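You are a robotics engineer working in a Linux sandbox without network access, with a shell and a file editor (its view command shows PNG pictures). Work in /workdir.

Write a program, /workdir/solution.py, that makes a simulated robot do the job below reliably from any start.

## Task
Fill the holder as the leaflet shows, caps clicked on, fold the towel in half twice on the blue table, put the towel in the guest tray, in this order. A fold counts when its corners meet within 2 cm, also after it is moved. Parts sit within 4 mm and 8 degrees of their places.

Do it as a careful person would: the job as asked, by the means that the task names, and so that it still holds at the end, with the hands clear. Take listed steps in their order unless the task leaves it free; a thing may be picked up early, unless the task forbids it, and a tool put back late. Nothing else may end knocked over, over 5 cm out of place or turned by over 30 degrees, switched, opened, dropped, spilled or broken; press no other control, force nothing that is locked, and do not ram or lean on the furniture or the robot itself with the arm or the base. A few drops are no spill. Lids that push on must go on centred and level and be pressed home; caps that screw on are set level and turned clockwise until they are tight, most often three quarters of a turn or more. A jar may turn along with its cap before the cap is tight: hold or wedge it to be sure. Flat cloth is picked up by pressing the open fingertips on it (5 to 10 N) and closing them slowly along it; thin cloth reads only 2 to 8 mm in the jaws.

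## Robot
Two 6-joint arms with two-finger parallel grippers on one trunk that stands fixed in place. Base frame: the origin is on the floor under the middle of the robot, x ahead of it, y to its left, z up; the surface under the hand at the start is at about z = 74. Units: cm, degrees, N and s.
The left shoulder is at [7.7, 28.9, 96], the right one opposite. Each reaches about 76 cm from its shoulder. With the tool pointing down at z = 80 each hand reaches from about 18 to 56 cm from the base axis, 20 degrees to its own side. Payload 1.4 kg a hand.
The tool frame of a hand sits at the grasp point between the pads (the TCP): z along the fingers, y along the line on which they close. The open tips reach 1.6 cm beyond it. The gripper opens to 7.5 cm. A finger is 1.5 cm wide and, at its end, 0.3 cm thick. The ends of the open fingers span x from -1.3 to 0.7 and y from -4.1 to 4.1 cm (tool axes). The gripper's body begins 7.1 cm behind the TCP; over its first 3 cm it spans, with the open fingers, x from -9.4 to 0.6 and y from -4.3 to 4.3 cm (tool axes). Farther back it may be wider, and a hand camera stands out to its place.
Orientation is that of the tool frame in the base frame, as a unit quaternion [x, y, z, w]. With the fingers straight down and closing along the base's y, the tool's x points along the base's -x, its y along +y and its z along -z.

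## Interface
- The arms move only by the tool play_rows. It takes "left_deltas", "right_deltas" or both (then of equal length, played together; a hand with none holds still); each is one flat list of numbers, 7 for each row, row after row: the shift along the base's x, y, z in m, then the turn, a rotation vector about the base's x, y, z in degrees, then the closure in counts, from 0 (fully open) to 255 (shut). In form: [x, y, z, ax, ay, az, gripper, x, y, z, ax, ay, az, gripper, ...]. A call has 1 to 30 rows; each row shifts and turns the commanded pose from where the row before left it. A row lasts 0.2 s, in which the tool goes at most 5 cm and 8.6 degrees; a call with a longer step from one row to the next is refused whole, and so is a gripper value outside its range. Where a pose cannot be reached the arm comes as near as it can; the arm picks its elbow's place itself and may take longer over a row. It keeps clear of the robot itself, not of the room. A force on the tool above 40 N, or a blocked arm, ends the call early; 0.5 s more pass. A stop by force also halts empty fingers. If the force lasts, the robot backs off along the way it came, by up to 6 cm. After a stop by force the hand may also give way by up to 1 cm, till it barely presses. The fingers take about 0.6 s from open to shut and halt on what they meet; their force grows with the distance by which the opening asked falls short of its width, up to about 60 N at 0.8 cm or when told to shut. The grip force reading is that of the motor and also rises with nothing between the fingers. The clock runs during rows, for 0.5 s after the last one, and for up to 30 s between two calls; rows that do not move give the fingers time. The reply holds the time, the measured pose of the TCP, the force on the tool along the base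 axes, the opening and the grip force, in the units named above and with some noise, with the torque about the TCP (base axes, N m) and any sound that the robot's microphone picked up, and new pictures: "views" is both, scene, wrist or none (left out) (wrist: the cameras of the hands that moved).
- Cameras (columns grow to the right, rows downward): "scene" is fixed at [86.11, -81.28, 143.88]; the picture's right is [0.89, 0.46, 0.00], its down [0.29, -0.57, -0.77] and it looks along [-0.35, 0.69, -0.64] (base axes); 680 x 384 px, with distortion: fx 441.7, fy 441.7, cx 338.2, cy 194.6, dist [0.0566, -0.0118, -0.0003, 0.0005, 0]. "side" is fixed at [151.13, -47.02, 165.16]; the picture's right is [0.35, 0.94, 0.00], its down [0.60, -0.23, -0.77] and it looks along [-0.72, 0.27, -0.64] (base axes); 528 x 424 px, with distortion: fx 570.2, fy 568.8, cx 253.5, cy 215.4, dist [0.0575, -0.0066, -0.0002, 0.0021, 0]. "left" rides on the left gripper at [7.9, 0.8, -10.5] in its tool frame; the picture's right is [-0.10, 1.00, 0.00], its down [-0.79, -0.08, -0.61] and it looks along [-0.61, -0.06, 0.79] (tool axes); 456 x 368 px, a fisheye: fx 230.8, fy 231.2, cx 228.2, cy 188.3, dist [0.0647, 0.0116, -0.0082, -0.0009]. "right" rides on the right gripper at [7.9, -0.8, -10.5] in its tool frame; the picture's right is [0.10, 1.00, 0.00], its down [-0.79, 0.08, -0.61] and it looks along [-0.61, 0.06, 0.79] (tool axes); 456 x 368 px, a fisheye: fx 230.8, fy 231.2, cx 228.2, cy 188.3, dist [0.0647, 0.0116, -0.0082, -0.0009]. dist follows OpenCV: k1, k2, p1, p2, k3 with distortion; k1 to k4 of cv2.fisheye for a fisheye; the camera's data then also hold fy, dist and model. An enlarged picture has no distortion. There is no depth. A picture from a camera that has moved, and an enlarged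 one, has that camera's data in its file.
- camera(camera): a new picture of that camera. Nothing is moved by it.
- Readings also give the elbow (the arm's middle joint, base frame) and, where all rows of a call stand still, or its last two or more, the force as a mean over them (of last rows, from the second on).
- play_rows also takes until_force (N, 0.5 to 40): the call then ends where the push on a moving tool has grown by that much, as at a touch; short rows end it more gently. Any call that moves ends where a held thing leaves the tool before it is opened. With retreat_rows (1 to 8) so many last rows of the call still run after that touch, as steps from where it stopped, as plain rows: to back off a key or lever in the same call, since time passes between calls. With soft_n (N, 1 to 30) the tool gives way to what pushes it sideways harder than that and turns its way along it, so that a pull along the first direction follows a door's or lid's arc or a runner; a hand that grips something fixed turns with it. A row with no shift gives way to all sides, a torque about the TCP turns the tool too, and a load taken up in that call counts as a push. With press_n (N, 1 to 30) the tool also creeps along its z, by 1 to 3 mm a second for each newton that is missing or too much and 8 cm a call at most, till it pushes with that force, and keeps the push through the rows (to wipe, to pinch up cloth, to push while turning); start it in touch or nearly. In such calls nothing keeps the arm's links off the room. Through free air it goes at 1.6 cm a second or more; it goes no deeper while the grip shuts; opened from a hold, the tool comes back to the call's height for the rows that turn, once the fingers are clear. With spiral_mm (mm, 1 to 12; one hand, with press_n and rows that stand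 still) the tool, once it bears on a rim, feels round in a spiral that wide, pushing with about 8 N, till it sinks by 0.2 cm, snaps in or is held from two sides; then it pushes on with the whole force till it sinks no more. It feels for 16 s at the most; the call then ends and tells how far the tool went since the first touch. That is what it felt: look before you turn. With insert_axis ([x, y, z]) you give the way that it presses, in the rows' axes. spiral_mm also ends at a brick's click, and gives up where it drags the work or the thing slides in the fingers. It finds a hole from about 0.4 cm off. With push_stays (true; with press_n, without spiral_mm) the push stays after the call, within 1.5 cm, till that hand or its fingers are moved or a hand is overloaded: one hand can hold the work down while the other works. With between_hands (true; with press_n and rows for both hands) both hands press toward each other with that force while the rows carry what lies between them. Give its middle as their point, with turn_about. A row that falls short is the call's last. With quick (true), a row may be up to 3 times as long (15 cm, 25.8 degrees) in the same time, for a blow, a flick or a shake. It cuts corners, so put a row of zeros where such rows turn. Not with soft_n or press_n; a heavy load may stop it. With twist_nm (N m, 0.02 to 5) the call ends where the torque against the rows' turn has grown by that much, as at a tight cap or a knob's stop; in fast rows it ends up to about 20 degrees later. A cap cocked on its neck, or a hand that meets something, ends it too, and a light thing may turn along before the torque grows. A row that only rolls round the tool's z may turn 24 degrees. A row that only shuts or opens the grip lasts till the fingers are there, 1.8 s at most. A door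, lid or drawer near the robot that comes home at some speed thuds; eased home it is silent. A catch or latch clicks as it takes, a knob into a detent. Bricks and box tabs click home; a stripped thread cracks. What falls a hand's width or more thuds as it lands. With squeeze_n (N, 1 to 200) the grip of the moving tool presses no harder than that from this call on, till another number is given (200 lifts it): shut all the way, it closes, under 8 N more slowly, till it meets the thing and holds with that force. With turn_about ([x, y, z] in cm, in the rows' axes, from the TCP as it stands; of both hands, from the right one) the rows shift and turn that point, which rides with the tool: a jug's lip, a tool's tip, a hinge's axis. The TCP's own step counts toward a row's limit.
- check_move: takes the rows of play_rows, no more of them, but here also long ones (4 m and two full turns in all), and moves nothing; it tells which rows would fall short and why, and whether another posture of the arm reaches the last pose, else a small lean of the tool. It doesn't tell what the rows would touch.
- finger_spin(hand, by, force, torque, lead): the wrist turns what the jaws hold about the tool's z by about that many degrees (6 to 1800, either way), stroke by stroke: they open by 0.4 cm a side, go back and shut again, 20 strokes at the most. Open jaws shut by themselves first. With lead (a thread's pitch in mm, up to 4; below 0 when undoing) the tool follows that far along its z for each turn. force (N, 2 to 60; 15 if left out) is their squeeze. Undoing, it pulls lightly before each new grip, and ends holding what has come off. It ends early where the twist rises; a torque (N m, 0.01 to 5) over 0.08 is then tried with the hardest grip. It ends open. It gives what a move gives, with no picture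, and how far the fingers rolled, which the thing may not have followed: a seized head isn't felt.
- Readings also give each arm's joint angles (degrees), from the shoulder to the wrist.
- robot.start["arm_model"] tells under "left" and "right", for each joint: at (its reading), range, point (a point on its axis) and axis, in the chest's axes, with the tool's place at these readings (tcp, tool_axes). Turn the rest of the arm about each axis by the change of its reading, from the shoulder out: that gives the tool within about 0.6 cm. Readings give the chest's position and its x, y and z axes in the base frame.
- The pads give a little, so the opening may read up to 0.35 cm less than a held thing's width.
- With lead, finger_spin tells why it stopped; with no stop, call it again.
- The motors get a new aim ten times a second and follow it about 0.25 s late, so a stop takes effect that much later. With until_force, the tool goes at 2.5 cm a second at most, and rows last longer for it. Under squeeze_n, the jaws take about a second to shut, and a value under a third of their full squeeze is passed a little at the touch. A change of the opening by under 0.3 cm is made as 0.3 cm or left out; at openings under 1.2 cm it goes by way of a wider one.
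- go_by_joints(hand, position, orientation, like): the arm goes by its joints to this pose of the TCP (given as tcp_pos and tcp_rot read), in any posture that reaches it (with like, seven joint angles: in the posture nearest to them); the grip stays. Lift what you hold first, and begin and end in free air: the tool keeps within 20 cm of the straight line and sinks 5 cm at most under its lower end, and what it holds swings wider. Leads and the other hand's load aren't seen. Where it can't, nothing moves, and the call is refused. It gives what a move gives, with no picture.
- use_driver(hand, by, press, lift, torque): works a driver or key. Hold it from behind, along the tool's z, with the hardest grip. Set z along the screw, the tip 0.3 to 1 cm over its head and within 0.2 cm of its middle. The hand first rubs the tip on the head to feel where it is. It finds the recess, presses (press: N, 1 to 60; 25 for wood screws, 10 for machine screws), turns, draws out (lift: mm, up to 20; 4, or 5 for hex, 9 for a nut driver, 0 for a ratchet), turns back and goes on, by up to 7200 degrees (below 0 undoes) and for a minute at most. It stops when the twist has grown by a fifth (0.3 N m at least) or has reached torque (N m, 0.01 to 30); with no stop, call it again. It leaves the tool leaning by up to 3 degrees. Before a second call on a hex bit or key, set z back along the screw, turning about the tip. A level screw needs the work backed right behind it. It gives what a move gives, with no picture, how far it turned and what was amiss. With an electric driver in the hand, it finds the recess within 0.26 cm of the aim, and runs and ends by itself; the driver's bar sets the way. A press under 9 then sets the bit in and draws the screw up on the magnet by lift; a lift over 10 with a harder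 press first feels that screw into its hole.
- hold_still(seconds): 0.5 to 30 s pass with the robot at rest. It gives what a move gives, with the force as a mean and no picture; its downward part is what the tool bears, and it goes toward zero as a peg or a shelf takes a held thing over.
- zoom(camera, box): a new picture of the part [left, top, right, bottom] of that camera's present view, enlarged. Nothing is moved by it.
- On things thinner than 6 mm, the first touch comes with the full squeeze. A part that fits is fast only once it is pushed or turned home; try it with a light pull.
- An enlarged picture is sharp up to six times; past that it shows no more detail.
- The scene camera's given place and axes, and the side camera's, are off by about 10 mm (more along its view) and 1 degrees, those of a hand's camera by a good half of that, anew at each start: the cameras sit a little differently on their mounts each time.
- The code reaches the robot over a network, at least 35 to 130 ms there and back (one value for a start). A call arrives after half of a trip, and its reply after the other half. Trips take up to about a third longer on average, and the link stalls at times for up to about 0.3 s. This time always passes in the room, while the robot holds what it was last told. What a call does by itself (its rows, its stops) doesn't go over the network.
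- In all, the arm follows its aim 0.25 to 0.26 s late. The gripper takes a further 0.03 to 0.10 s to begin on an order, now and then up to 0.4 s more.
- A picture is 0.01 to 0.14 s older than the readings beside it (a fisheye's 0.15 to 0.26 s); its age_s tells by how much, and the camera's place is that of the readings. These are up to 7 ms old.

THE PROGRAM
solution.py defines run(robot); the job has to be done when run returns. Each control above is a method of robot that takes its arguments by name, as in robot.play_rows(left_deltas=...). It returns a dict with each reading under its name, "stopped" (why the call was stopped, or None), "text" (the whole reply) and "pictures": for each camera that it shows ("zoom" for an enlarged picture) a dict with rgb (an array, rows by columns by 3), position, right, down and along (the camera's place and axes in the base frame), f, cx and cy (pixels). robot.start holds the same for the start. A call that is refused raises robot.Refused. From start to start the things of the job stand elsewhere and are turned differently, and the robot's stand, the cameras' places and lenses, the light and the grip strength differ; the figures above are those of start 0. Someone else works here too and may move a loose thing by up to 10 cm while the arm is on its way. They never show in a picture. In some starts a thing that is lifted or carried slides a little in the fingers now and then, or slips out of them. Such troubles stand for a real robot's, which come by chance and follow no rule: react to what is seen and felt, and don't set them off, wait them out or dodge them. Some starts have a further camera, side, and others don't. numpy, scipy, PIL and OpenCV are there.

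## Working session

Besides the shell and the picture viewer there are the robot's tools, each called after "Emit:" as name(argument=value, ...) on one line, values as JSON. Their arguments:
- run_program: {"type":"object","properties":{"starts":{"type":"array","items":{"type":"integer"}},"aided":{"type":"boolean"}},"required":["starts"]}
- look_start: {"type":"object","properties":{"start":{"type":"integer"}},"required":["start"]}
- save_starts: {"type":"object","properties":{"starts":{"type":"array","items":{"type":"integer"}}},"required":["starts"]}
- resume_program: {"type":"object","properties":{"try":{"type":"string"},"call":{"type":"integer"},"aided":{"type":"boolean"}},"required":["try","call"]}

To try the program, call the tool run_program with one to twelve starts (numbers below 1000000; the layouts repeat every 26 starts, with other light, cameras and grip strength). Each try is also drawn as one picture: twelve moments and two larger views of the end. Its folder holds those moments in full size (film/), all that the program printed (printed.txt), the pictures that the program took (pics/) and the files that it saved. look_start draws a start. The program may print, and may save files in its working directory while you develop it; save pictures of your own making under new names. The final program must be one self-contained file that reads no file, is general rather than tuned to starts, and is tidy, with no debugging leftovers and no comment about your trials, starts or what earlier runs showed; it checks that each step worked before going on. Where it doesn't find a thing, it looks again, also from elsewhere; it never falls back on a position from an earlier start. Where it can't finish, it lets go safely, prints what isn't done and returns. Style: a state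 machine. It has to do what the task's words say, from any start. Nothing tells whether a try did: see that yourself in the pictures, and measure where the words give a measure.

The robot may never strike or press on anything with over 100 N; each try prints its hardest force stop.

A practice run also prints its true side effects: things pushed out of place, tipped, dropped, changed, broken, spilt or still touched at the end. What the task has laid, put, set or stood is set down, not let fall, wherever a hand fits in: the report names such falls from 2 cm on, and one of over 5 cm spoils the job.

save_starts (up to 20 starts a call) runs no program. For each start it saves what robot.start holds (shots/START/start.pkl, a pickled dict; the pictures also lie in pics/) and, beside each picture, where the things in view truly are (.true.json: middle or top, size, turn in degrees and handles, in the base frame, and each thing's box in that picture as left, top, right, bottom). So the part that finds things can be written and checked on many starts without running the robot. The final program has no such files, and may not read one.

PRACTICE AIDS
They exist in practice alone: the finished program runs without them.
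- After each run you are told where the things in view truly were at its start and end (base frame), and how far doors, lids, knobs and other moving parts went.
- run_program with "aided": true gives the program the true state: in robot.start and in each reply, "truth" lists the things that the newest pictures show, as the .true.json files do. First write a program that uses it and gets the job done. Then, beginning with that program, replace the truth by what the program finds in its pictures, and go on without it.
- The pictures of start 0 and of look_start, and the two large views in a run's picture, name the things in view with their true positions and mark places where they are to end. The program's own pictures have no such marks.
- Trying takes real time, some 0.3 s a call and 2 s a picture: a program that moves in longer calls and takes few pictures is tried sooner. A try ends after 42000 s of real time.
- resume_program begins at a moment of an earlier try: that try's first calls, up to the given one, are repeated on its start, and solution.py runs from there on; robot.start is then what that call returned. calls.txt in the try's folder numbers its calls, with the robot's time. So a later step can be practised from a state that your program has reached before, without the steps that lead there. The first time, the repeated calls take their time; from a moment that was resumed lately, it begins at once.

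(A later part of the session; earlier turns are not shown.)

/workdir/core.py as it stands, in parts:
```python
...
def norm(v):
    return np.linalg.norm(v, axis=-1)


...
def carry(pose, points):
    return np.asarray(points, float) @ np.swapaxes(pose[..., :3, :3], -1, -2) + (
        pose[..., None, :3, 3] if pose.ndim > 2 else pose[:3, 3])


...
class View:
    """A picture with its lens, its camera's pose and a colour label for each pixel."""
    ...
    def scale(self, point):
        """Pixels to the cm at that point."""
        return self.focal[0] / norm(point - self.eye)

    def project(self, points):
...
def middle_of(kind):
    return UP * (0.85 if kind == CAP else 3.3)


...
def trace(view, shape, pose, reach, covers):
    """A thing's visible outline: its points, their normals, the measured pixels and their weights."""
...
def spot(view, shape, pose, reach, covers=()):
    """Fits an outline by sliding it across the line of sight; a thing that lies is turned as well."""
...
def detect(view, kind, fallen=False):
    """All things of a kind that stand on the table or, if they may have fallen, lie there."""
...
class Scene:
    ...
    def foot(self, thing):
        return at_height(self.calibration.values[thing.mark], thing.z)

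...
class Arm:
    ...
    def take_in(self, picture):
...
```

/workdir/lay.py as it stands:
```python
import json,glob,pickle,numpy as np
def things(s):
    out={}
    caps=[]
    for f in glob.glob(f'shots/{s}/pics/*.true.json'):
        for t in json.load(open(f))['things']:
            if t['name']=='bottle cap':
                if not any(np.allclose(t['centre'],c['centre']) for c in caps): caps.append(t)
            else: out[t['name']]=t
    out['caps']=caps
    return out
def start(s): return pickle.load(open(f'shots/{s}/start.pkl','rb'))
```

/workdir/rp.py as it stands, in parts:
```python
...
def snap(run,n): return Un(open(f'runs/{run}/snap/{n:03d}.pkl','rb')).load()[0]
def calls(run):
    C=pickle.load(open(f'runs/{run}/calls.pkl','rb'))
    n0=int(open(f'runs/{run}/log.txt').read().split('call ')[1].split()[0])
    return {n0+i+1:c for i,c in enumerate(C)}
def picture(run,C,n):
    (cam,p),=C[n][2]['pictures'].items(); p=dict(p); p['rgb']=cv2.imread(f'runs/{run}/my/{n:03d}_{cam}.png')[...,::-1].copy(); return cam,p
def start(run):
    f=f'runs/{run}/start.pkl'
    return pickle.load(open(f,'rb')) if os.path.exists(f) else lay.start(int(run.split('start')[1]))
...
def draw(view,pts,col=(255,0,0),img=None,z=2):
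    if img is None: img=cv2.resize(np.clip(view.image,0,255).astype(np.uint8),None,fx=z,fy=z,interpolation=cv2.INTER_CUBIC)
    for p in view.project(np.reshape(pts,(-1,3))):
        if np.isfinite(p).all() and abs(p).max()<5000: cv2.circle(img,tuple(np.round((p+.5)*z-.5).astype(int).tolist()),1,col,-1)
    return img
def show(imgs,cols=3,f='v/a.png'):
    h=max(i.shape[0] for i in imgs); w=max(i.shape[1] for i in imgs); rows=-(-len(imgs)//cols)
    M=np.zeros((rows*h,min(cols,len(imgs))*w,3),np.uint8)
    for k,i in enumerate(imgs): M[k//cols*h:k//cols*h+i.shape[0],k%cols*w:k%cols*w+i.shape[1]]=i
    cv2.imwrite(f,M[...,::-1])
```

Emit:
run_program(starts=[12,13,14,15,16,17,18,19,20,21,22,23], aided=true)

```text
start 12: the program ran to its end; ended at 489 s after 341 calls; force stops 0; side effects: none; picture: runs/018_start12/film.png
truly, at the start (base frame, cm): mini shampoo bottle middle [34.0, 12.3, 77.6], turned -83.0 degrees; mini hair oil bottle middle [62.5, 10.0, 77.6], turned -25.0 degrees; mini body wash bottle middle [35.3, 3.7, 77.6], turned -104.0 degrees; mini lotion bottle middle [36.1, 24.2, 77.6], turned 137.0 degrees; talc shaker middle [65.4, 26.3, 77.3], turned -29.0 degrees; bottle cap middle [44.5, 16.1, 74.8], turned -129.0 degrees; bottle cap middle [39.1, 11.9, 74.8], turned -66.0 degrees; bottle cap middle [45.8, 22.8, 74.8], turned -29.0 degrees; bottle cap middle [51.4, 7.2, 74.8], turned 155.0 degrees; towel middle [40.3, -18.8, 76.5], its own corners [[37.4, -9.5, 74.3], [36.5, -22.6, 74.3], [43.6, -33.7, 77.6], [44.5, -9.0, 74.3]], 25% lying open; blue table top [59.0, -12.0, 74.0], turned -90.0 degrees; tray top [55.1, -38.5, 74.5], turned -92.0 degrees; bottle holder middle [57.5, -12.0, 75.2], turned -90.0 degrees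; guest tray middle [55.1, -38.5, 75.4], turned -92.0 degrees
truly, at the end (base frame, cm): mini shampoo bottle middle [57.6, -0.9, 78.4], turned -80.0 degrees; mini hair oil bottle middle [57.4, -6.5, 78.4], turned -41.0 degrees; mini body wash bottle middle [57.4, -12.0, 78.4], turned -74.0 degrees; mini lotion bottle middle [57.5, -17.6, 78.4], turned 74.0 degrees; talc shaker middle [57.5, -23.3, 78.1], turned -52.0 degrees; bottle cap middle [57.4, -6.5, 81.9], turned -155.0 degrees; bottle cap middle [57.5, -17.6, 81.9], turned -104.0 degrees; bottle cap middle [57.6, -0.9, 81.9], turned -49.0 degrees; bottle cap middle [57.4, -12.0, 81.9], turned 136.0 degrees; towel middle [40.3, -18.8, 76.5], its own corners [[37.4, -9.5, 74.3], [36.5, -22.6, 74.3], [43.6, -33.7, 77.6], [44.5, -9.0, 74.3]], 25% lying open; blue table top [59.0, -12.0, 74.0], turned -90.0 degrees; tray top [55.1, -38.5, 74.5], turned -92.0 degrees; bottle holder middle [57.5, -12.0, 75.2], turned -90.0 degrees; leaflet middle [82.1, -22.3, 87.3], turned -94.0 degrees; guest tray middle [55.1, -38.5, 75.4], turned -92.0 degrees
['the cap does not go into its place'] ['lotion+', 'talc', 'body wash+', 'hair oil+', 'shampoo+']

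start 13: the program ran to its end; ended at 345 s after 249 calls; force stops 0; side effects: none; picture: runs/018_start13/film.png
truly, at the start (base frame, cm): mini shampoo bottle middle [29.2, 9.9, 77.6], turned -143.0 degrees; mini hair oil bottle middle [67.8, 36.6, 77.6], turned -171.0 degrees; mini body wash bottle middle [41.6, 23.2, 77.6], turned 97.0 degrees; mini lotion bottle middle [28.3, 2.5, 77.6], turned 175.0 degrees; talc shaker middle [69.7, 23.1, 77.3], turned 28.0 degrees; bottle cap middle [45.6, 40.3, 74.8], turned -46.0 degrees; bottle cap middle [51.0, 15.9, 74.8], turned -170.0 degrees; bottle cap middle [41.7, 15.7, 74.8], turned 22.0 degrees; bottle cap middle [59.0, 36.2, 74.8], turned -175.0 degrees; towel middle [43.6, -4.3, 76.4], its own corners [[44.4, 5.5, 74.3], [39.3, -7.0, 74.3], [37.1, -9.8, 78.2], [52.0, 4.8, 74.5]], 23% lying open; blue table top [59.0, -2.0, 74.0], turned -90.0 degrees; tray top [44.9, -40.8, 74.5], turned -78.0 degrees; bottle holder middle [57.5, -2.0, 75.2], turned -90.0 degrees; guest tray middle [44.9, -40.8, 75.4], turned -78.0 degrees
truly, at the end (base frame, cm): mini shampoo bottle middle [57.5, 9.2, 78.4], turned -125.0 degrees; mini hair oil bottle middle [57.5, 3.7, 78.4], turned 129.0 degrees; mini body wash bottle middle [57.6, -2.0, 78.4], turned 76.0 degrees; mini lotion bottle middle [57.4, -7.7, 78.4], turned 128.0 degrees; talc shaker middle [57.5, -13.1, 78.1], turned 24.0 degrees; bottle cap middle [57.5, 9.2, 81.9], turned -82.0 degrees; bottle cap middle [57.6, -2.0, 81.9], turned 177.0 degrees; bottle cap middle [57.4, -7.7, 81.9], turned -6.0 degrees; bottle cap middle [57.5, 3.7, 81.9], turned 152.0 degrees; towel middle [43.6, -4.3, 76.3], its own corners [[44.4, 5.5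, 74.3], [39.2, -7.0, 74.3], [37.1, -9.4, 77.7], [52.0, 4.8, 74.5]], 23% lying open; blue table top [59.0, -2.0, 74.0], turned -90.0 degrees; tray top [44.9, -40.8, 74.5], turned -78.0 degrees; bottle holder middle [57.5, -2.0, 75.2], turned -90.0 degrees; leaflet middle [79.8, -5.2, 87.3], turned -82.0 degrees; guest tray middle [44.9, -40.8, 75.4], turned -78.0 degrees
['the talc has been moved'] ['lotion+', 'body wash+', 'hair oil+', 'talc', 'shampoo+']

start 14: the program ran to its end; ended at 306 s after 218 calls; force stops 0; side effects: none; picture: runs/018_start14/film.png
truly, at the start (base frame, cm): mini shampoo bottle middle [27.7, 39.6, 77.6], turned -158.0 degrees; mini hair oil bottle middle [48.3, 37.6, 77.6], turned -18.0 degrees; mini body wash bottle middle [41.7, 7.4, 77.6], turned -41.0 degrees; mini lotion bottle middle [32.0, 12.6, 77.6], turned -174.0 degrees; talc shaker middle [25.2, 16.3, 77.3], turned -10.0 degrees; bottle cap middle [46.6, 18.0, 74.8], turned 155.0 degrees; bottle cap middle [34.0, 34.0, 74.8], turned 42.0 degrees; bottle cap middle [55.6, 29.2, 74.8], turned -54.0 degrees; bottle cap middle [44.5, 12.4, 74.8], turned 121.0 degrees; towel middle [55.9, -8.3, 76.6], its own corners [[47.1, -3.5, 74.3], [54.9, -13.5, 74.3], [64.2, -21.2, 75.6], [52.9, 2.6, 74.3]], 24% lying open; blue table top [64.3, 12.0, 74.0], turned -45.0 degrees; tray top [74.2, -25.5, 74.5], turned -43.0 degrees; bottle holder middle [63.3, 11.0, 75.2], turned -45.0 degrees
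truly, at the end (base frame, cm): mini shampoo bottle middle [55.4, 18.8, 78.4], turned 120.0 degrees; mini hair oil bottle middle [59.4, 14.9, 78.4], turned -44.0 degrees; mini body wash bottle middle [63.4, 10.9, 78.4], turned -12.0 degrees; mini lotion bottle middle [67.4, 7.0, 78.4], turned -161.0 degrees; talc shaker middle [71.3, 3.2, 78.1], turned -50.0 degrees; bottle cap middle [55.4, 18.8, 81.9], turned 144.0 degrees; bottle cap middle [63.4, 10.9, 81.9], turned 0.0 degrees; bottle cap middle [67.4, 7.0, 81.9], turned -75.0 degrees; bottle cap middle [59.4, 14.9, 81.9], turned 130.0 degrees; towel middle [56.0, -8.2, 76.5], its own corners [[47.1, -3.5, 74.3], [55.0, -13.5, 74.3], [64.3, -21.0, 75.5], [52.9, 2.6, 74.3]], 25% lying open; blue table top [64.3, 12.0, 74.0], turned -45.0 degrees; tray top [74.2, -25.5, 74.5], turned -43.0 degrees; bottle holder middle [63.3, 11.0, 75.2], turned -45.0 degrees; leaflet middle [84.2, 21.9, 87.3], turned -43.0 degrees
[] ['lotion+', 'body wash+', 'hair oil+', 'shampoo+', 'talc']

start 15: the program ran to its end; ended at 400 s after 315 calls; force stops 0; side effects: none; picture: runs/018_start15/film.png
truly, at the start (base frame, cm): mini shampoo bottle middle [31.3, 43.8, 77.6], turned -105.0 degrees; mini hair oil bottle middle [42.3, 14.3, 77.6], turned 137.0 degrees; mini body wash bottle middle [40.9, 28.9, 77.6], turned -115.0 degrees; mini lotion bottle middle [41.5, 38.5, 77.6], turned 151.0 degrees; talc shaker middle [27.2, 3.1, 77.3], turned -128.0 degrees; bottle cap middle [22.5, 15.8, 74.8], turned -12.0 degrees; bottle cap middle [24.1, 36.1, 74.8], turned 29.0 degrees; bottle cap middle [28.5, 22.2, 74.8], turned 178.0 degrees; bottle cap middle [37.4, 18.2, 74.8], turned -105.0 degrees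; towel middle [50.1, -5.7, 76.2], its own corners [[42.2, -0.4, 74.3], [50.7, -11.1, 74.3], [51.4, -14.2, 77.0], [46.1, 6.0, 74.4]], 23% lying open; blue table top [57.3, 12.0, 74.0], turned -45.0 degrees; tray top [72.4, -21.5, 74.5], turned -36.0 degrees; bottle holder middle [56.2, 11.0, 75.2], turned -45.0 degrees; leaflet middle [73.4, 21.3, 87.3], turned -52.0 degrees
truly, at the end (base frame, cm): mini shampoo bottle middle [48.5, 18.9, 78.4], turned -178.0 degrees; mini hair oil bottle middle [52.2, 14.9, 78.4], turned 97.0 degrees; mini body wash bottle middle [56.3, 11.0, 78.4], turned -133.0 degrees; mini lotion bottle middle [60.1, 7.0, 78.4], turned 116.0 degrees; talc shaker middle [64.2, 3.1, 78.1], turned -86.0 degrees; bottle cap middle [48.5, 18.9, 81.9], turned 15.0 degrees; bottle cap middle [52.2, 14.9, 81.9], turned -66.0 degrees; bottle cap middle [56.3, 11.0, 81.9], turned -153.0 degrees; bottle cap middle [60.1, 7.0, 81.9], turned -106.0 degrees; towel middle [50.1, -5.7, 76.2], its own corners [[42.2, -0.4, 74.3], [50.7, -11.1, 74.3], [51.4, -14.2, 77.0], [46.1, 6.0, 74.4]], 23% lying open; blue table top [57.3, 12.0, 74.0], turned -45.0 degrees; tray top [72.4, -21.5, 74.5], turned -36.0 degrees; bottle holder middle [56.2, 11.0, 75.2], turned -45.0 degrees; leaflet middle [73.4, 21.3, 87.3], turned -52.0 degrees
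['the talc does not go into its place', 'the cap does not go into its place'] ['talc', 'lotion+', 'body wash+', 'hair oil+', 'shampoo+']

start 16: the program ran to its end; ended at 297 s after 206 calls; force stops 0; side effects: none; picture: runs/018_start16/film.png
truly, at the start (base frame, cm): mini shampoo bottle middle [36.3, -7.2, 77.6], turned 46.0 degrees; mini hair oil bottle middle [21.5, 8.5, 77.6], turned 44.0 degrees; mini body wash bottle middle [27.3, 11.8, 77.6], turned -112.0 degrees; mini lotion bottle middle [49.8, 18.4, 77.6], turned -54.0 degrees; talc shaker middle [50.9, 29.9, 77.3], turned 132.0 degrees; bottle cap middle [42.7, 35.5, 74.8], turned 35.0 degrees; bottle cap middle [31.3, 40.8, 74.8], turned 17.0 degrees; bottle cap middle [30.2, 0.8, 74.8], turned -6.0 degrees; bottle cap middle [50.4, 7.9, 74.8], turned -76.0 degrees; towel middle [57.3, -15.8, 76.4], its own corners [[51.0, -8.3, 74.3], [56.1, -20.8, 74.3], [56.6, -24.3, 78.3], [57.0, -3.5, 74.5]], 23% lying open; blue table top [64.3, 4.9, 74.0], turned -45.0 degrees; tray top [76.8, -30.0, 74.5], turned -45.0 degrees
truly, at the end (base frame, cm): mini shampoo bottle middle [36.3, -7.2, 77.6], turned 46.0 degrees; mini hair oil bottle middle [21.5, 8.5, 77.6], turned 44.0 degrees; mini body wash bottle middle [63.2, 3.9, 78.4], turned -39.0 degrees; mini lotion bottle middle [67.1, 0.0, 78.4], turned -66.0 degrees; talc shaker middle [71.2, -4.0, 78.1], turned 84.0 degrees; bottle cap middle [42.7, 35.5, 74.8], turned 35.0 degrees; bottle cap middle [31.3, 40.8, 74.8], turned 17.0 degrees; bottle cap middle [30.2, 0.8, 74.8], turned -6.0 degrees; bottle cap middle [50.4, 7.9, 74.8], turned -76.0 degrees; towel middle [57.2, -15.8, 76.3], its own corners [[51.0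, -8.3, 74.3], [56.1, -20.9, 74.3], [56.6, -24.3, 78.2], [57.0, -3.4, 74.5]], 23% lying open; blue table top [64.3, 4.9, 74.0], turned -45.0 degrees; tray top [76.8, -30.0, 74.5], turned -45.0 degrees
['the lotion has been moved', 'the body wash has been moved', 'the hair oil has been moved', 'the hair oil has been moved', 'the hair oil has been moved'] ['lotion', 'body wash', 'talc']

start 17: the program ran to its end; ended at 296 s after 243 calls; force stops 0; side effects: none; picture: runs/018_start17/film.png
truly, at the start (base frame, cm): mini shampoo bottle middle [45.6, 26.2, 77.6], turned 104.0 degrees; mini hair oil bottle middle [33.6, 12.4, 77.6], turned 99.0 degrees; mini body wash bottle middle [39.8, 14.4, 77.6], turned 143.0 degrees; mini lotion bottle middle [29.6, 17.2, 77.6], turned 110.0 degrees; talc shaker middle [31.3, -4.7, 77.3], turned -177.0 degrees; bottle cap middle [44.2, 32.6, 74.8], turned -167.0 degrees; bottle cap middle [28.1, 2.0, 74.8], turned -37.0 degrees; bottle cap middle [22.1, 14.7, 74.8], turned -79.0 degrees; bottle cap middle [33.8, 32.1, 74.8], turned -70.0 degrees; towel middle [45.2, -6.6, 76.3], its own corners [[36.7, -0.6, 74.3], [45.4, -11.9, 74.3], [47.1, -16.8, 75.6], [41.1, 5.1, 74.3]], 23% lying open; blue table top [57.3, 12.0, 74.0], turned -45.0 degrees; tray top [72.6, -26.6, 74.5], turned -19.0 degrees; bottle holder middle [56.2, 11.0, 75.2], turned -45.0 degrees; leaflet middle [65.1, 33.0, 87.3], turned -51.0 degrees
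truly, at the end (base frame, cm): mini shampoo bottle middle [48.3, 18.9, 78.4], turned 79.0 degrees; mini hair oil bottle middle [52.2, 14.9, 78.4], turned 99.0 degrees; mini body wash bottle middle [56.0, 11.0, 78.4], turned 131.0 degrees; mini lotion bottle middle [60.0, 7.0, 78.4], turned 142.0 degrees; talc shaker middle [64.0, 3.1, 78.1], turned -148.0 degrees; bottle cap middle [60.0, 7.0, 81.9], turned 167.0 degrees; bottle cap middle [52.2, 14.9, 81.9], turned -18.0 degrees; bottle cap middle [48.3, 18.9, 81.9], turned -50.0 degrees; bottle cap middle [56.0, 11.0, 81.9], turned -95.0 degrees; towel middle [45.2, -6.6, 76.3], its own corners [[36.7, -0.6, 74.3], [45.4, -11.9, 74.3], [47.1, -16.8, 75.6], [41.1, 5.1, 74.3]], 23% lying open; blue table top [57.3, 12.0, 74.0], turned -45.0 degrees; tray top [72.6, -26.6, 74.5], turned -19.0 degrees; bottle holder middle [56.2, 11.0, 75.2], turned -45.0 degrees; leaflet middle [65.1, 33.0, 87.3], turned -51.0 degrees
[] ['talc', 'lotion+', 'body wash+', 'hair oil+', 'shampoo+']

start 18: the program ran to its end; ended at 199 s after 113 calls; force stops 0; side effects: none; picture: runs/018_start18/film.png
truly, at the start (base frame, cm): mini shampoo bottle middle [40.0, 35.9, 77.6], turned -53.0 degrees; mini hair oil bottle middle [18.2, 33.6, 77.6], turned 150.0 degrees; mini body wash bottle middle [32.5, 33.8, 77.6], turned -35.0 degrees; mini lotion bottle middle [32.7, 43.8, 77.6], turned 28.0 degrees; talc shaker middle [23.7, 18.9, 77.3], turned 108.0 degrees; bottle cap middle [54.5, 48.9, 74.8], turned -144.0 degrees; bottle cap middle [35.9, 27.9, 74.8], turned -83.0 degrees; bottle cap middle [43.9, 27.7, 74.8], turned 75.0 degrees; bottle cap middle [29.4, 20.6, 74.8], turned -170.0 degrees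; towel middle [34.2, -0.6, 76.3], its own corners [[34.0, 9.2, 74.3], [30.2, -4.1, 74.3], [30.7, -13.4, 77.0], [42.0, 9.0, 74.3]], 22% lying open; blue table top [49.0, 8.0, 74.0], turned -90.0 degrees; tray top [36.7, -27.9, 74.5], turned -117.0 degrees; guest tray middle [36.7, -27.9, 75.4], turned -117.0 degrees; bottle holder middle [47.5, 8.0, 75.2], turned -90.0 degrees
truly, at the end (base frame, cm): mini shampoo bottle middle [40.0, 35.9, 77.6], turned -53.0 degrees; mini hair oil bottle middle [18.2, 33.6, 77.6], turned 150.0 degrees; mini body wash bottle middle [32.5, 33.8, 77.6], turned -35.0 degrees; mini lotion bottle middle [32.7, 43.8, 77.6], turned 28.0 degrees; talc shaker middle [23.7, 18.9, 77.3], turned 108.0 degrees; bottle cap middle [54.5, 48.9, 74.8], turned -144.0 degrees; bottle cap middle [35.9, 27.9, 74.8], turned -83.0 degrees; bottle cap middle [43.9, 27.7, 74.8], turned 75.0 degrees; bottle cap middle [29.4, 20.6, 74.8], turned -170.0 degrees; towel middle [34.2, -0.6, 76.3], its own corners [[34.0, 9.2, 74.3], [30.2, -4.1, 74.3], [30.7, -13.4, 77.0], [42.0, 9.0, 74.3]], 22% lying open; blue table top [49.0, 8.0, 74.0], turned -90.0 degrees; tray top [36.7, -27.9, 74.5], turned -117.0 degrees; guest tray middle [36.7, -27.9, 75.4], turned -117.0 degrees
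[] []

start 19: the program ran to its end; ended at 431 s after 312 calls; force stops 0; side effects: none; picture: runs/018_start19/film.png
truly, at the start (base frame, cm): mini shampoo bottle middle [38.2, 21.0, 77.6], turned 176.0 degrees; mini hair oil bottle middle [31.6, 27.9, 77.6], turned 53.0 degrees; mini body wash bottle middle [38.9, 13.9, 77.6], turned 165.0 degrees; mini lotion bottle middle [45.4, 1.2, 77.6], turned 135.0 degrees; talc shaker middle [25.4, 0.7, 77.3], turned -65.0 degrees; bottle cap middle [44.8, 38.9, 74.8], turned -68.0 degrees; bottle cap middle [53.7, 31.5, 74.8], turned -56.0 degrees; bottle cap middle [39.9, 4.5, 74.8], turned -173.0 degrees; bottle cap middle [48.1, 17.1, 74.8], turned 27.0 degrees; towel middle [36.4, -15.7, 76.4], its own corners [[36.6, -6.3, 74.3], [31.8, -19.5, 74.3], [31.2, -15.8, 79.2], [45.1, -7.5, 74.3]], 21% lying open; blue table top [54.0, -7.0, 74.0], turned -90.0 degrees; tray top [39.1, -34.6, 74.5], turned -94.0 degrees; bottle holder middle [52.5, -7.0, 75.2], turned -90.0 degrees; guest tray middle [39.1, -34.6, 75.4], turned -94.0 degrees; leaflet middle [73.7, -8.8, 87.3], turned -94.0 degrees
truly, at the end (base frame, cm): mini shampoo bottle middle [52.4, 4.3, 78.4], turned 148.0 degrees; mini hair oil bottle middle [52.4, -1.3, 78.4], turned 39.0 degrees; mini body wash bottle middle [52.4, -6.9, 78.4], turned -178.0 degrees; mini lotion bottle middle [52.6, -12.6, 78.4], turned 177.0 degrees; talc shaker middle [52.6, -18.2, 78.1], turned -108.0 degrees; bottle cap middle [52.4, 4.3, 81.9], turned -110.0 degrees; bottle cap middle [52.4, -1.3, 81.9], turned -92.0 degrees; bottle cap middle [52.6, -12.6, 81.9], turned 162.0 degrees; bottle cap middle [52.4, -6.9, 81.9], turned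 5.0 degrees; towel middle [36.4, -15.7, 76.4], its own corners [[36.6, -6.3, 74.3], [31.8, -19.5, 74.3], [31.2, -15.8, 79.2], [45.1, -7.5, 74.3]], 21% lying open; blue table top [54.0, -7.0, 74.0], turned -90.0 degrees; tray top [39.1, -34.6, 74.5], turned -94.0 degrees; bottle holder middle [52.5, -7.0, 75.2], turned -90.0 degrees; leaflet middle [73.7, -8.8, 87.3], turned -94.0 degrees; guest tray middle [39.1, -34.6, 75.4], turned -94.0 degrees
['the cap does not go into its place', 'the cap does not go into its place'] ['talc', 'lotion+', 'body wash+', 'hair oil+', 'shampoo+']

start 20: the program ran to its end; ended at 717 s after 507 calls; force stops 0; side effects: gs cap0 is still touched; picture: runs/018_start20/film.png
truly, at the start (base frame, cm): mini shampoo bottle middle [59.1, 41.6, 77.6], turned 65.0 degrees; mini hair oil bottle middle [55.9, 30.5, 77.6], turned 135.0 degrees; mini body wash bottle middle [59.1, 17.7, 77.6], turned 123.0 degrees; mini lotion bottle middle [32.5, 9.7, 77.6], turned -116.0 degrees; talc shaker middle [50.0, 22.9, 77.3], turned -6.0 degrees; bottle cap middle [40.1, 33.2, 74.8], turned 152.0 degrees; bottle cap middle [48.7, 10.3, 74.8], turned -142.0 degrees; bottle cap middle [39.1, 13.4, 74.8], turned -148.0 degrees; bottle cap middle [45.5, 39.3, 74.8], turned 54.0 degrees; towel middle [34.4, -8.2, 76.4], its own corners [[36.9, 1.5, 74.3], [29.3, -9.7, 74.3], [27.1, -12.3, 78.8], [44.4, -0.4, 74.5]], 23% lying open; blue table top [59.0, -2.0, 74.0], turned -90.0 degrees; tray top [56.3, -43.2, 74.5], turned -105.0 degrees; bottle holder middle [57.5, -2.0, 75.2], turned -90.0 degrees
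truly, at the end (base frame, cm): mini shampoo bottle middle [57.7, 9.1, 78.4], turned 18.0 degrees; mini hair oil bottle middle [57.6, 3.5, 78.4], turned 92.0 degrees; mini body wash bottle middle [57.6, -2.1, 78.4], turned 104.0 degrees; mini lotion bottle middle [57.5, -7.7, 78.4], turned -128.0 degrees; talc shaker middle [57.5, -13.1, 78.1], turned -37.0 degrees; bottle cap middle [57.7, 9.0, 85.7], turned -127.0 degrees; bottle cap middle [57.6, -2.1, 81.9], turned -128.0 degrees; bottle cap middle [57.5, -7.7, 81.9], turned -175.0 degrees; bottle cap middle [57.6, 3.5, 81.9], turned 16.0 degrees; towel middle [34.4, -8.2, 76.4], its own corners [[36.9, 1.5, 74.3], [29.3, -9.7, 74.3], [27.1, -12.3, 78.8], [44.4, -0.4, 74.5]], 23% lying open; blue table top [59.0, -2.0, 74.0], turned -90.0 degrees; tray top [56.3, -43.2, 74.5], turned -105.0 degrees; bottle holder middle [57.5, -2.0, 75.2], turned -90.0 degrees; leaflet middle [80.2, 11.3, 87.3], turned -94.0 degrees
['the left arm stopped: stopped in row 10 (left hand): the held thing left the tool; the commanded pose is now the measured one', 'the cap does not go into its place', 'the cap does not go into its place', 'the cap does not go into its place', 'the cap does not go into its place', 'the cap does not go into its place'] ['talc', 'lotion+', 'body wash+', 'hair oil+', 'shampoo']

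start 21: the program ran to its end; ended at 303 s after 231 calls; force stops 0; side effects: none; picture: runs/018_start21/film.png
truly, at the start (base frame, cm): mini shampoo bottle middle [65.0, 15.1, 77.6], turned 95.0 degrees; mini hair oil bottle middle [32.2, 14.4, 77.6], turned 63.0 degrees; mini body wash bottle middle [47.0, 11.3, 77.6], turned -71.0 degrees; mini lotion bottle middle [45.2, 27.6, 77.6], turned -151.0 degrees; talc shaker middle [35.8, 34.3, 77.3], turned 153.0 degrees; bottle cap middle [52.1, 12.8, 74.8], turned -72.0 degrees; bottle cap middle [64.8, 20.1, 74.8], turned 69.0 degrees; bottle cap middle [37.7, 18.8, 74.8], turned -171.0 degrees; bottle cap middle [25.1, 27.8, 74.8], turned 61.0 degrees; towel middle [32.6, -11.8, 76.3], its own corners [[35.4, -2.6, 74.3], [27.5, -13.0, 74.3], [22.8, -17.1, 77.1], [41.8, -3.4, 74.3]], 23% lying open; blue table top [54.0, -7.0, 74.0], turned -90.0 degrees; tray top [43.6, -44.2, 74.5], turned -92.0 degrees; bottle holder middle [52.5, -7.0, 75.2], turned -90.0 degrees
truly, at the end (base frame, cm): mini shampoo bottle middle [52.4, 4.2, 78.4], turned 95.0 degrees; mini hair oil bottle middle [52.5, -1.4, 78.4], turned 45.0 degrees; mini body wash bottle middle [52.4, -6.9, 78.4], turned -68.0 degrees; mini lotion bottle middle [52.4, -12.5, 78.4], turned 169.0 degrees; talc shaker middle [52.5, -18.2, 78.1], turned 69.0 degrees; bottle cap middle [52.5, -1.4, 81.9], turned -83.0 degrees; bottle cap middle [52.4, -6.9, 81.9], turned 41.0 degrees; bottle cap middle [52.4, -12.5, 81.9], turned 153.0 degrees; bottle cap middle [52.4, 4.2, 81.9], turned 100.0 degrees; towel middle [32.6, -11.8, 76.3], its own corners [[35.4, -2.6, 74.3], [27.5, -13.0, 74.3], [22.8, -17.1, 77.1],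 [41.8, -3.4, 74.3]], 23% lying open; blue table top [54.0, -7.0, 74.0], turned -90.0 degrees; tray top [43.6, -44.2, 74.5], turned -92.0 degrees; bottle holder middle [52.5, -7.0, 75.2], turned -90.0 degrees; leaflet middle [71.4, -13.0, 87.3], turned -95.0 degrees; guest tray middle [43.6, -44.2, 75.4], turned -92.0 degrees
[] ['talc', 'lotion+', 'body wash+', 'hair oil+', 'shampoo+']

start 22: the program ran to its end; ended at 340 s after 242 calls; force stops 0; side effects: none; picture: runs/018_start22/film.png
truly, at the start (base frame, cm): mini shampoo bottle middle [42.3, 26.1, 77.6], turned 59.0 degrees; mini hair oil bottle middle [43.4, 36.1, 77.6], turned 115.0 degrees; mini body wash bottle middle [31.2, 13.5, 77.6], turned -23.0 degrees; mini lotion bottle middle [35.2, 34.0, 77.6], turned 50.0 degrees; talc shaker middle [37.2, 17.2, 77.3], turned 14.0 degrees; bottle cap middle [22.3, 21.0, 74.8], turned -13.0 degrees; bottle cap middle [21.9, 36.5, 74.8], turned 140.0 degrees; bottle cap middle [20.2, 8.9, 74.8], turned 11.0 degrees; bottle cap middle [21.3, -0.1, 74.8], turned 116.0 degrees; towel middle [33.7, -10.0, 76.6], its own corners [[34.3, -0.1, 74.3], [28.2, -11.3, 74.3], [25.1, -14.5, 78.3], [42.1, -1.0, 74.3]], 23% lying open; blue table top [49.0, -2.0, 74.0], turned -90.0 degrees; tray top [44.0, -30.3, 74.5], turned -91.0 degrees; bottle holder middle [47.5, -2.0, 75.2], turned -90.0 degrees; guest tray middle [44.0, -30.3, 75.4], turned -91.0 degrees; leaflet middle [64.8, 5.8, 87.3], turned -93.0 degrees
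truly, at the end (base frame, cm): mini shampoo bottle middle [47.4, 9.2, 78.4], turned -21.0 degrees; mini hair oil bottle middle [47.5, 3.7, 78.4], turned 43.0 degrees; mini body wash bottle middle [47.4, -2.0, 78.4], turned -18.0 degrees; mini lotion bottle middle [47.4, -7.6, 78.4], turned 0.0 degrees; talc shaker middle [47.4, -13.3, 78.1], turned -21.0 degrees; bottle cap middle [47.4, -2.0, 81.9], turned 83.0 degrees; bottle cap middle [47.5, 3.7, 81.9], turned -169.0 degrees; bottle cap middle [47.4, 9.2, 81.9], turned 101.0 degrees; bottle cap middle [47.4, -7.6, 81.9], turned -8.0 degrees; towel middle [33.7, -10.0, 76.6], its own corners [[34.3, -0.1, 74.3], [28.2, -11.3, 74.3], [25.1, -14.5, 78.3], [42.1, -1.0, 74.3]], 23% lying open; blue table top [49.0, -2.0, 74.0], turned -90.0 degrees; tray top [44.0, -30.3, 74.5], turned -91.0 degrees; bottle holder middle [47.5, -2.0, 75.2], turned -90.0 degrees; leaflet middle [64.8, 5.8, 87.3], turned -93.0 degrees; guest tray middle [44.0, -30.3, 75.4], turned -91.0 degrees
[] ['talc', 'lotion+', 'body wash+', 'hair oil+', 'shampoo+']

start 23: the program ran to its end; ended at 527 s after 382 calls; force stops 0; side effects: gs cap1 is still touched; picture: runs/018_start23/film.png
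truly, at the start (base frame, cm): mini shampoo bottle middle [32.4, 33.0, 77.6], turned 179.0 degrees; mini hair oil bottle middle [39.1, 36.2, 77.6], turned -83.0 degrees; mini body wash bottle middle [55.9, 29.2, 77.6], turned 79.0 degrees; mini lotion bottle middle [30.3, 14.0, 77.6], turned -5.0 degrees; talc shaker middle [49.4, 47.9, 77.3], turned -7.0 degrees; bottle cap middle [29.4, 45.1, 74.8], turned 132.0 degrees; bottle cap middle [61.4, 44.2, 74.8], turned -119.0 degrees; bottle cap middle [39.0, 21.9, 74.8], turned -24.0 degrees; bottle cap middle [48.2, 29.0, 74.8], turned 142.0 degrees; towel middle [36.0, 3.6, 76.3], its own corners [[34.2, 12.9, 74.3], [32.3, -0.4, 74.3], [30.6, -5.0, 76.2], [40.2, 15.9, 74.3]], 23% lying open; blue table top [59.0, 8.0, 74.0], turned -90.0 degrees; tray top [54.6, -32.6, 74.5], turned -109.0 degrees; bottle holder middle [57.5, 8.0, 75.2], turned -90.0 degrees
truly, at the end (base frame, cm): mini shampoo bottle middle [57.5, 19.2, 78.4], turned 164.0 degrees; mini hair oil bottle middle [57.4, 13.5, 78.4], turned -146.0 degrees; mini body wash bottle middle [57.4, 8.0, 78.4], turned 27.0 degrees; mini lotion bottle middle [57.4, 2.5, 78.4], turned 15.0 degrees; talc shaker middle [57.6, -3.4, 78.1], turned -63.0 degrees; bottle cap middle [57.4, 13.5, 81.9], turned 65.0 degrees; bottle cap middle [57.3, 20.3, 84.9], turned -165.0 degrees; bottle cap middle [57.4, 2.5, 81.9], turned -40.0 degrees; bottle cap middle [57.4, 8.0, 81.9], turned 120.0 degrees; towel middle [36.0, 3.6, 76.2], its own corners [[34.3, 13.3, 74.3], [32.3, -0.4, 74.3], [30.6, -5.0, 76.2], [40.2, 15.9, 74.3]], 24% lying open; blue table top [59.0, 8.0, 74.0], turned -90.0 degrees; tray top [54.6, -32.6, 74.5], turned -109.0 degrees; bottle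 holder middle [57.5, 7.9, 75.2], turned -90.0 degrees; leaflet middle [78.6, 17.3, 87.3], turned -99.0 degrees
['the left arm stopped: stopped in row 9 (left hand): the held thing left the tool; the commanded pose is now the measured one', 'the cap does not go into its place', 'the cap does not go into its place', 'the cap does not snap onto the shampoo', 'the cap does not snap onto the shampoo', 'the cap does not snap onto the shampoo'] ['talc', 'lotion+', 'body wash+', 'hair oil+', 'shampoo']
```

```bash
cd /workdir && grep -E "things|TROUBLE|way" runs/018_start18/log.txt | cut -c1-330 | head -8; echo; grep -E "things|TROUBLE|way |^==" runs/018_start16/log.txt | cut -c1-300 | head -60
```

```text
   things [(0, [39.4, 35.7], 8.6), (3, [32.2, 43.7], 8.4), (4, [23.1, 18.8], 4.6), (5, [54.0, 48.7], 8.7), (5, [43.3, 27.5], 10.9), (2, [31.9, 33.7], 6.9), (5, [35.3, 27.8], 8.8), (5, [28.8, 20.5], 6.2)]
   things [(0, [39.4, 35.7], 9.4), (3, [32.1, 43.7], 9.2), (4, [23.1, 18.8], 5.4), (5, [54.0, 48.7], 8.7), (5, [43.3, 27.5], 11.7), (2, [31.9, 33.7], 7.7), (5, [35.3, 27.8], 9.6), (5, [28.8, 20.5], 7.0)]
   things [(0, [39.4, 35.8], 10.2), (3, [32.2, 43.7], 10.0), (4, [23.1, 18.8], 6.2), (5, [54.0, 48.8], 9.5), (5, [43.3, 27.6], 12.5), (2, [31.9, 33.7], 8.5), (5, [35.3, 27.9], 10.4), (5, [28.8, 20.5], 7.8)]
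   things [(0, [39.4, 35.8], 11.0), (3, [32.2, 43.7], 10.8), (4, [23.1, 18.8], 6.2), (5, [54.0, 48.8], 9.5), (5, [43.3, 27.6], 13.3), (2, [31.9, 33.7], 9.3), (5, [35.3, 27.9], 11.2), (5, [28.8, 20.5], 7.8)]
   things [(0, [39.4, 35.8], 11.8), (3, [32.2, 43.8], 11.6), (4, [23.1, 18.8], 6.2), (5, [54.0, 48.8], 10.3), (5, [43.3, 27.6], 13.3), (2, [31.9, 33.7], 10.1), (5, [35.3, 27.9], 11.2), (5, [28.8, 20.6], 7.8)]
   things [(0, [39.4, 35.8], 11.8), (3, [32.2, 43.8], 11.6), (4, [23.1, 18.8], 7.0), (5, [54.1, 48.8], 10.3), (5, [43.3, 27.6], 14.1), (2, [31.9, 33.7], 10.9), (5, [35.3, 27.9], 12.0), (5, [28.8, 20.6], 7.8)]
   things [(0, [39.4, 35.8], 12.6), (3, [32.2, 43.8], 12.4), (4, [23.1, 18.8], 7.0), (5, [54.0, 48.8], 11.1), (5, [43.3, 27.6], 14.9), (2, [31.9, 33.7], 11.7), (5, [35.3, 27.9], 12.0), (5, [28.8, 20.6], 7.8)]
   things [(0, [39.4, 35.8], 13.4), (3, [32.2, 43.8], 13.2), (4, [23.1, 18.8], 7.0), (5, [54.0, 48.8], 11.1), (5, [43.3, 27.6], 15.7), (2, [31.9, 33.7], 12.5), (5, [35.3, 27.9], 12.8), (5, [28.8, 20.6], 7.8)]

== survey call 0 real 0
   things [(0, [36.5, -7.5], 5.4), (2, [27.5, 11.5], 4.5), (3, [50.1, 18.0], 8.6), (4, [51.1, 29.5], 10.3), (5, [30.5, 0.5], 4.8), (5, [43.0, 35.2], 7.1), (1, [21.8, 8.2], 2.7), (5, [31.7, 40.7], 4.8), (5, [50.7, 7.6], 7.7)]
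== choose call 26 real 54
   way lotion left slant 54.5 [-15.16   0.  ] [-26.21   0.  ] cost 7.4 final True at [50.12 18.05 74.  ] to [67.6  -0.32 74.8 ]
== pick call 26 real 56
   TROUBLE the lotion has been moved
== recover call 30 real 62
== choose call 31 real 63
== search call 31 real 63
   things [(0, [36.5, -7.4], 5.4), (2, [27.5, 11.7], 4.5), (4, [51.2, 29.9], 12.7), (5, [30.5, 0.7], 5.6), (5, [43.0, 35.5], 7.1), (1, [21.8, 8.4], 2.7), (5, [31.7, 41.0], 4.8), (5, [50.7, 7.9], 10.1), (3, [50.3, 18.2], 0.5)]
== choose call 34 real 67
== search call 34 real 67
   things [(0, [36.5, -7.4], 5.4), (2, [27.5, 11.7], 4.5), (4, [51.2, 29.8], 13.5), (5, [30.5, 0.7], 6.4), (5, [43.0, 35.5], 7.1), (1, [21.8, 8.4], 2.7), (5, [31.7, 40.9], 4.8), (5, [50.7, 7.8], 10.9), (3, [50.3, 18.2], 1.3)]
== choose call 36 real 70
   way lotion left slant 54.5 [-14.88   0.  ] [-26.07   0.  ] cost 7.4 final True at [50.25 18.24 74.  ] to [67.62 -0.15 74.8 ]
== pick call 36 real 71
== put call 45 real 86
== choose call 62 real 118
   way body wash left slant 50.0 [-99.79   0.  ] [-24.35   0.  ] cost 7.2 final True at [27.77 11.87 74.  ] to [63.7   3.89 74.8 ]
== pick call 62 real 119
   TROUBLE the body wash has been moved
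== recover call 66 real 126
== choose call 67 real 127
== search call 67 real 127
   things [(0, [36.8, -7.4], 6.2), (4, [51.5, 29.9], 16.7), (5, [30.8, 0.7], 8.0), (5, [43.4, 35.4], 7.1), (1, [22.1, 8.4], 3.5), (5, [32.1, 40.9], 4.8), (5, [51.0, 7.9], 14.9), (3, [67.6, -0.1], 3.6), (2, [27.9, 11.7], 0.4)]
== choose call 69 real 129
== search call 69 real 129
   things [(0, [37.0, -7.5], 7.0), (4, [51.8, 29.7], 17.5), (5, [31.0, 0.6], 8.8), (5, [43.7, 35.3], 7.9), (1, [22.4, 8.3], 4.3), (5, [32.3, 40.7], 4.8), (5, [51.2, 7.7], 14.9), (3, [67.6, -0.1], 4.4), (2, [28.2, 11.7], 0.4), (2, [30.0, 7.4], 0.2)]
== choose call 71 real 132
== search call 71 real 132
   things [(0, [37.0, -7.5], 7.8), (4, [51.7, 29.7], 18.3), (5, [31.0, 0.6], 9.6), (5, [43.6, 35.3], 7.9), (1, [22.4, 8.3], 5.1), (5, [32.3, 40.7], 4.8), (5, [51.2, 7.7], 15.7), (3, [67.6, -0.1], 4.4), (2, [28.2, 11.6], 0.4), (2, [30.0, 7.4], 0.2)]
== choose call 73 real 135
== search call 73 real 135
   things [(0, [37.0, -7.5], 8.6), (4, [51.7, 29.8], 18.3), (5, [30.9, 0.6], 10.4), (5, [43.6, 35.4], 7.9), (1, [22.3, 8.3], 5.1), (5, [32.3, 40.7], 4.8), (5, [51.1, 7.7], 16.5), (3, [67.6, -0.1], 4.4), (2, [28.1, 11.6], 1.2), (2, [30.0, 7.4], 0.2)]
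== choose call 75 real 137
== search call 75 real 137
   things [(0, [36.9, -7.5], 9.4), (4, [51.6, 29.8], 18.3), (5, [30.9, 0.6], 11.2), (5, [43.5, 35.4], 7.9), (1, [22.3, 8.2], 5.9), (5, [32.2, 40.7], 4.8), (5, [51.1, 7.7], 17.3), (3, [67.6, -0.1], 4.4), (2, [28.1, 11.5], 2.0), (2, [29.9, 7.4], 0.2)]
== choose call 77 real 140
   way body wash left slant 50.0 [-99.91   0.  ] [-24.35   0.  ] cost 7.2 final True at [28.07 11.54 74.  ] to [63.7   3.89 74.8 ]
== pick call 77 real 141
== put call 86 real 154
== choose call 96 real 176
   way talc left slant 10.0 [-0.22  0.  ] [-23.96   0.  ] cost 15.5 final False at [51.35 29.83 74.  ] to [33. 18. 74.]
== pick call 96 real 177
== put call 105 real 192
== choose call 112 real 204
   way talc right slant 60.0 [60.58  0.  ] [36.56  0.  ] cost 12.6 final True at [33.09 18.03 74.  ] to [71.7  -4.04 74.8 ]
== pick call 112 real 205
== put call 123 real 225
== choose call 138 real 335
   way hair oil left slant 50.0 [-128.58    0.  ] [-22.34   0.  ] cost 7.6 final True at [21.99  8.33 74.  ] to [59.83  7.87 74.8 ]
== pick call 138 real 335
   TROUBLE the hair oil has been moved
== recover call 144 real 351
== choose call 145 real 352
== search call 145 real 352
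   things [(0, [36.7, -7.4], 12.6), (5, [30.6, 0.7], 16.8), (5, [43.2, 35.6], 14.3), (5, [31.9, 40.9], 8.0), (5, [50.9, 7.8], 19.7), (3, [67.5, -0.1], 10.8), (2, [63.6, 3.9], 8.4), (4, [71.7, -4.0], 2.8), (1, [21.9, 8.3], 0.2)]
== choose call 147 real 355
== search call 147 real 355
   things [(0, [36.7, -7.4], 12.6), (5, [30.6, 0.7], 17.6), (5, [43.2, 35.6], 14.3), (5, [31.9, 40.9], 8.8), (5, [50.9, 7.9], 19.7), (3, [67.5, -0.0], 10.8), (2, [63.6, 3.9], 8.4), (4, [71.7, -4.0], 2.8), (1, [21.8, 8.4], 1.0)]
```

```bash
cd /workdir && cat > s19.py <<'E'
from rp import *
COL=np.array([(0,200,0),(255,128,0),(0,0,255),(255,100,180),(140,0,200),(255,255,255),(70,110,150),(255,230,0),(120,70,20),(150,150,150),(0,0,0),(255,0,0)],np.uint8)
ims=[]
for arg in sys.argv[1:]:
    run,ns=arg.split(':'); ns=[int(n) for n in ns.split(',')]
    C=calls(run); sn=max(int(os.path.basename(f)[:3]) for f in glob.glob(f'runs/{run}/snap/*.pkl') if int(os.path.basename(f)[:3])<min(ns)); job=snap(run,sn); sc=job.scene
    for n in range(sn+1,max(ns)+1):
        if C[n][0]=='camera':
            cam,p=picture(run,C,n); arm=job.left if cam=='left' else job.right
            t=job.way.thing
            v=arm.take_in(p)
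            if n not in ns: continue
            pose,q,s=spot(v,t.shape,sc.pose(t),0.6)
            print(run,n,t in v.seen,q,np.linalg.eigvalsh(s),sc.foot(t),v.blue)
            pts,nr,meas,w=trace(v,t.shape,pose,4,[])
            im=draw(v,carry(pose,pts),z=3)
            for m,ww in zip(meas,w): cv2.circle(im,tuple(np.round((m+.5)*3-.5).astype(int).tolist()),2,(0,255,0) if ww>.5 else (255,0,255),-1)
            c=np.clip((v.project(carry(pose,middle_of(t.kind)))*3).astype(int),180,900); lab=cv2.resize(COL[v.labels],None,fx=3,fy=3,interpolation=cv2.INTER_NEAREST)
            ims.append(np.r_[im[c[1]-180:c[1]+180,c[0]-150:c[0]+150],lab[c[1]-180:c[1]+180,c[0]-150:c[0]+150]])
        else: job.link.readings.update(C[n][2])
show(ims,6)
E
python s19.py 018_start16:28,30 018_start16:64,66 018_start16:142,144; grep -n "^13[89] \|^14[0-4] " runs/018_start16/log.txt | cut -c1-200
```

```text
018_start16 28 False 0.5298507462686567 [ 9.13 26.37] [50.16 18.13 74.  ] [ -0.17   0.15 109.03]
018_start16 30 False 0.5970149253731343 [15.92 24.08] [50.14 18.22 74.  ] [ -0.18   0.15 107.89]
018_start16 64 False 0.5149253731343284 [ 6.93 27.57] [27.8  11.83 74.  ] [ -0.14   0.13 126.32]
018_start16 66 False 0.44776119402985076 [ 6.32 23.68] [27.83 11.78 74.  ] [ -0.14   0.13 121.43]
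018_start16 142 False 0.3382352941176471 [ 7.49 15.51] [22.01  8.32 74.  ] [ -0.15   0.13 117.71]
018_start16 144 False 0.15671641791044777 [3.73 6.77] [22.01  8.32 74.  ] [ -0.15   0.14 113.99]
217:138 camera right put>seat_bottle>look
221:139 t199 park>travel>pass_through 28  r [ 20.09 -49.41 100.07] F[ 0.2 -0.8  0.9] gap 4.19/0.1 
222:140 t206 pick_up>travel>pass_through 30  l [23.54 10.96 86.  ] F[0.5 0.4 0.4] gap 5.57/0.0 
223:141 t207 pick_up>travel>pass_through 3  l [21.7   8.96 85.47] F[0.  0.5 0. ] gap 5.57/0.0 
224:142 camera left pick>pick_up>look
225:143 t209 pick>pick_up>approach 5  l [21.52  8.77 81.28] F[0.  0.4 0.5] gap 5.57/0.1 
227:144 camera left pick>pick_up>look
```

View /workdir/v/a.png

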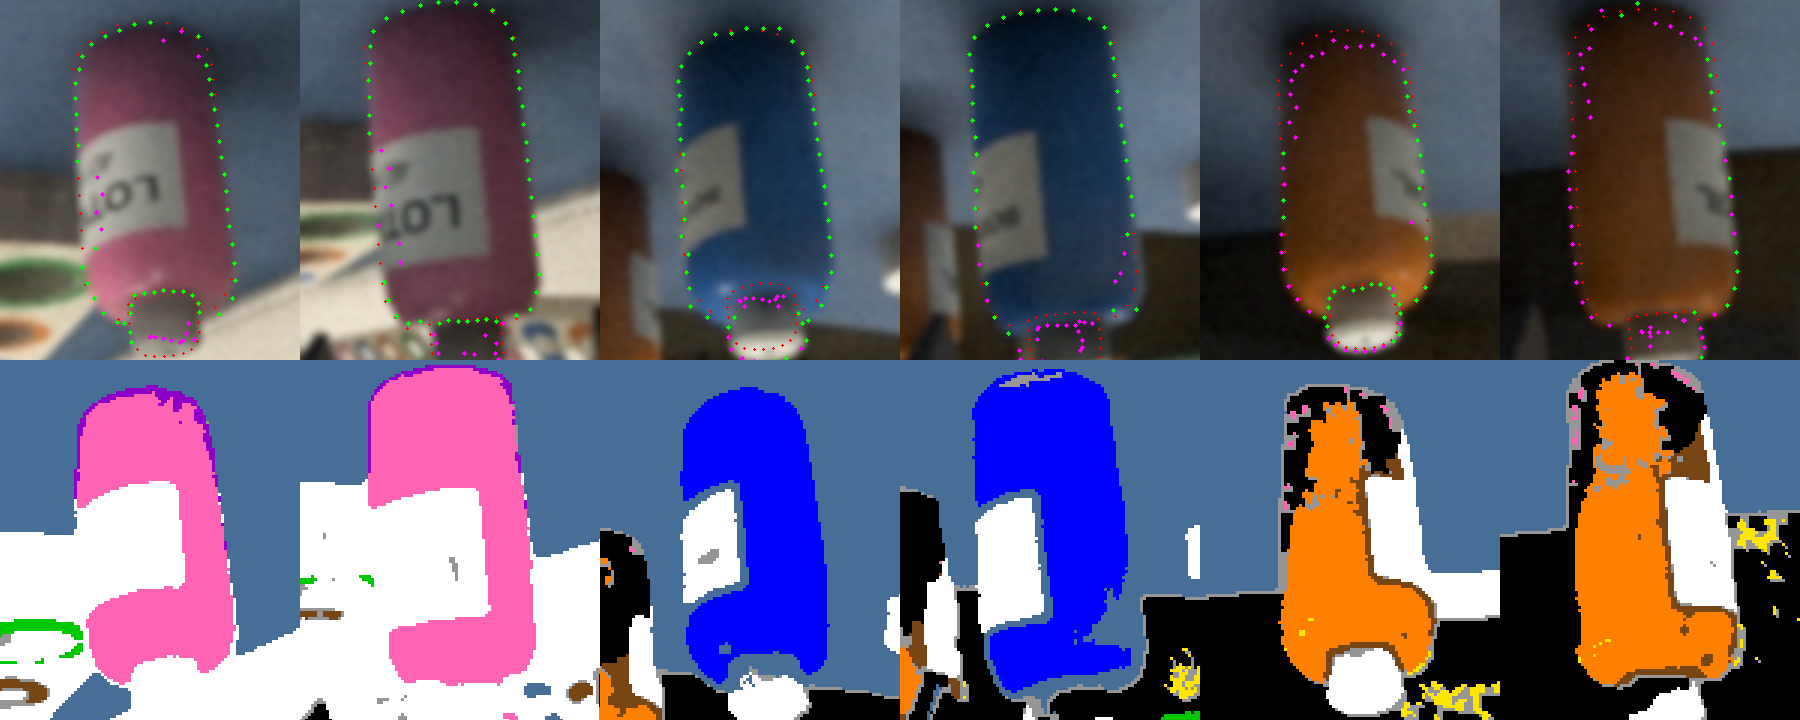

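```bash
cd /workdir && cat > s20.py <<'E'
from rp import *
COL=np.array([(0,200,0),(255,128,0),(0,0,255),(255,100,180),(140,0,200),(255,255,255),(70,110,150),(255,230,0),(120,70,20),(150,150,150),(0,0,0),(255,0,0)],np.uint8)
run=sys.argv[1]; P=np.array(eval(sys.argv[2])); kind=int(sys.argv[3]); C=calls(run); ims=[]
pics=[(0,c,p) for c,p in start(run)['pictures'].items()]+[(n,*picture(run,C,n)) for n in C if C[n][0]=='camera']
for n,cam,p in pics:
    v=View(p); px=v.project(P)
    if (px>10).all() and (px<v.size-10).all() and (P-v.eye)@v.pose[:3,2]>0:
        r=int(7*v.scale(P)); x,y=px.astype(int)
        im=np.pad(p['rgb'],((r,r),(r,r),(0,0)))[y:y+2*r,x:x+2*r]; lab=np.pad(COL[v.labels],((r,r),(r,r),(0,0)))[y:y+2*r,x:x+2*r]
        if (np.abs(lab.astype(int)-COL[kind]).sum(-1)==0).mean()<0.004: continue
        im=np.r_[cv2.resize(im,(150,150)),cv2.resize(lab,(150,150),interpolation=cv2.INTER_NEAREST)]
        d=[(round(s.quality,2)) for s in detect(v,kind) if norm(s.pixel-px)<r]
        cv2.putText(im,f'{n}{cam[0]} {d}',(2,14),0,.45,(255,255,0)); ims.append(im)
print(len(ims)); show(ims[:24],12)
E
python s20.py 018_start18 "(18.2,33.6,77.6)" 1
```

```text
8
```

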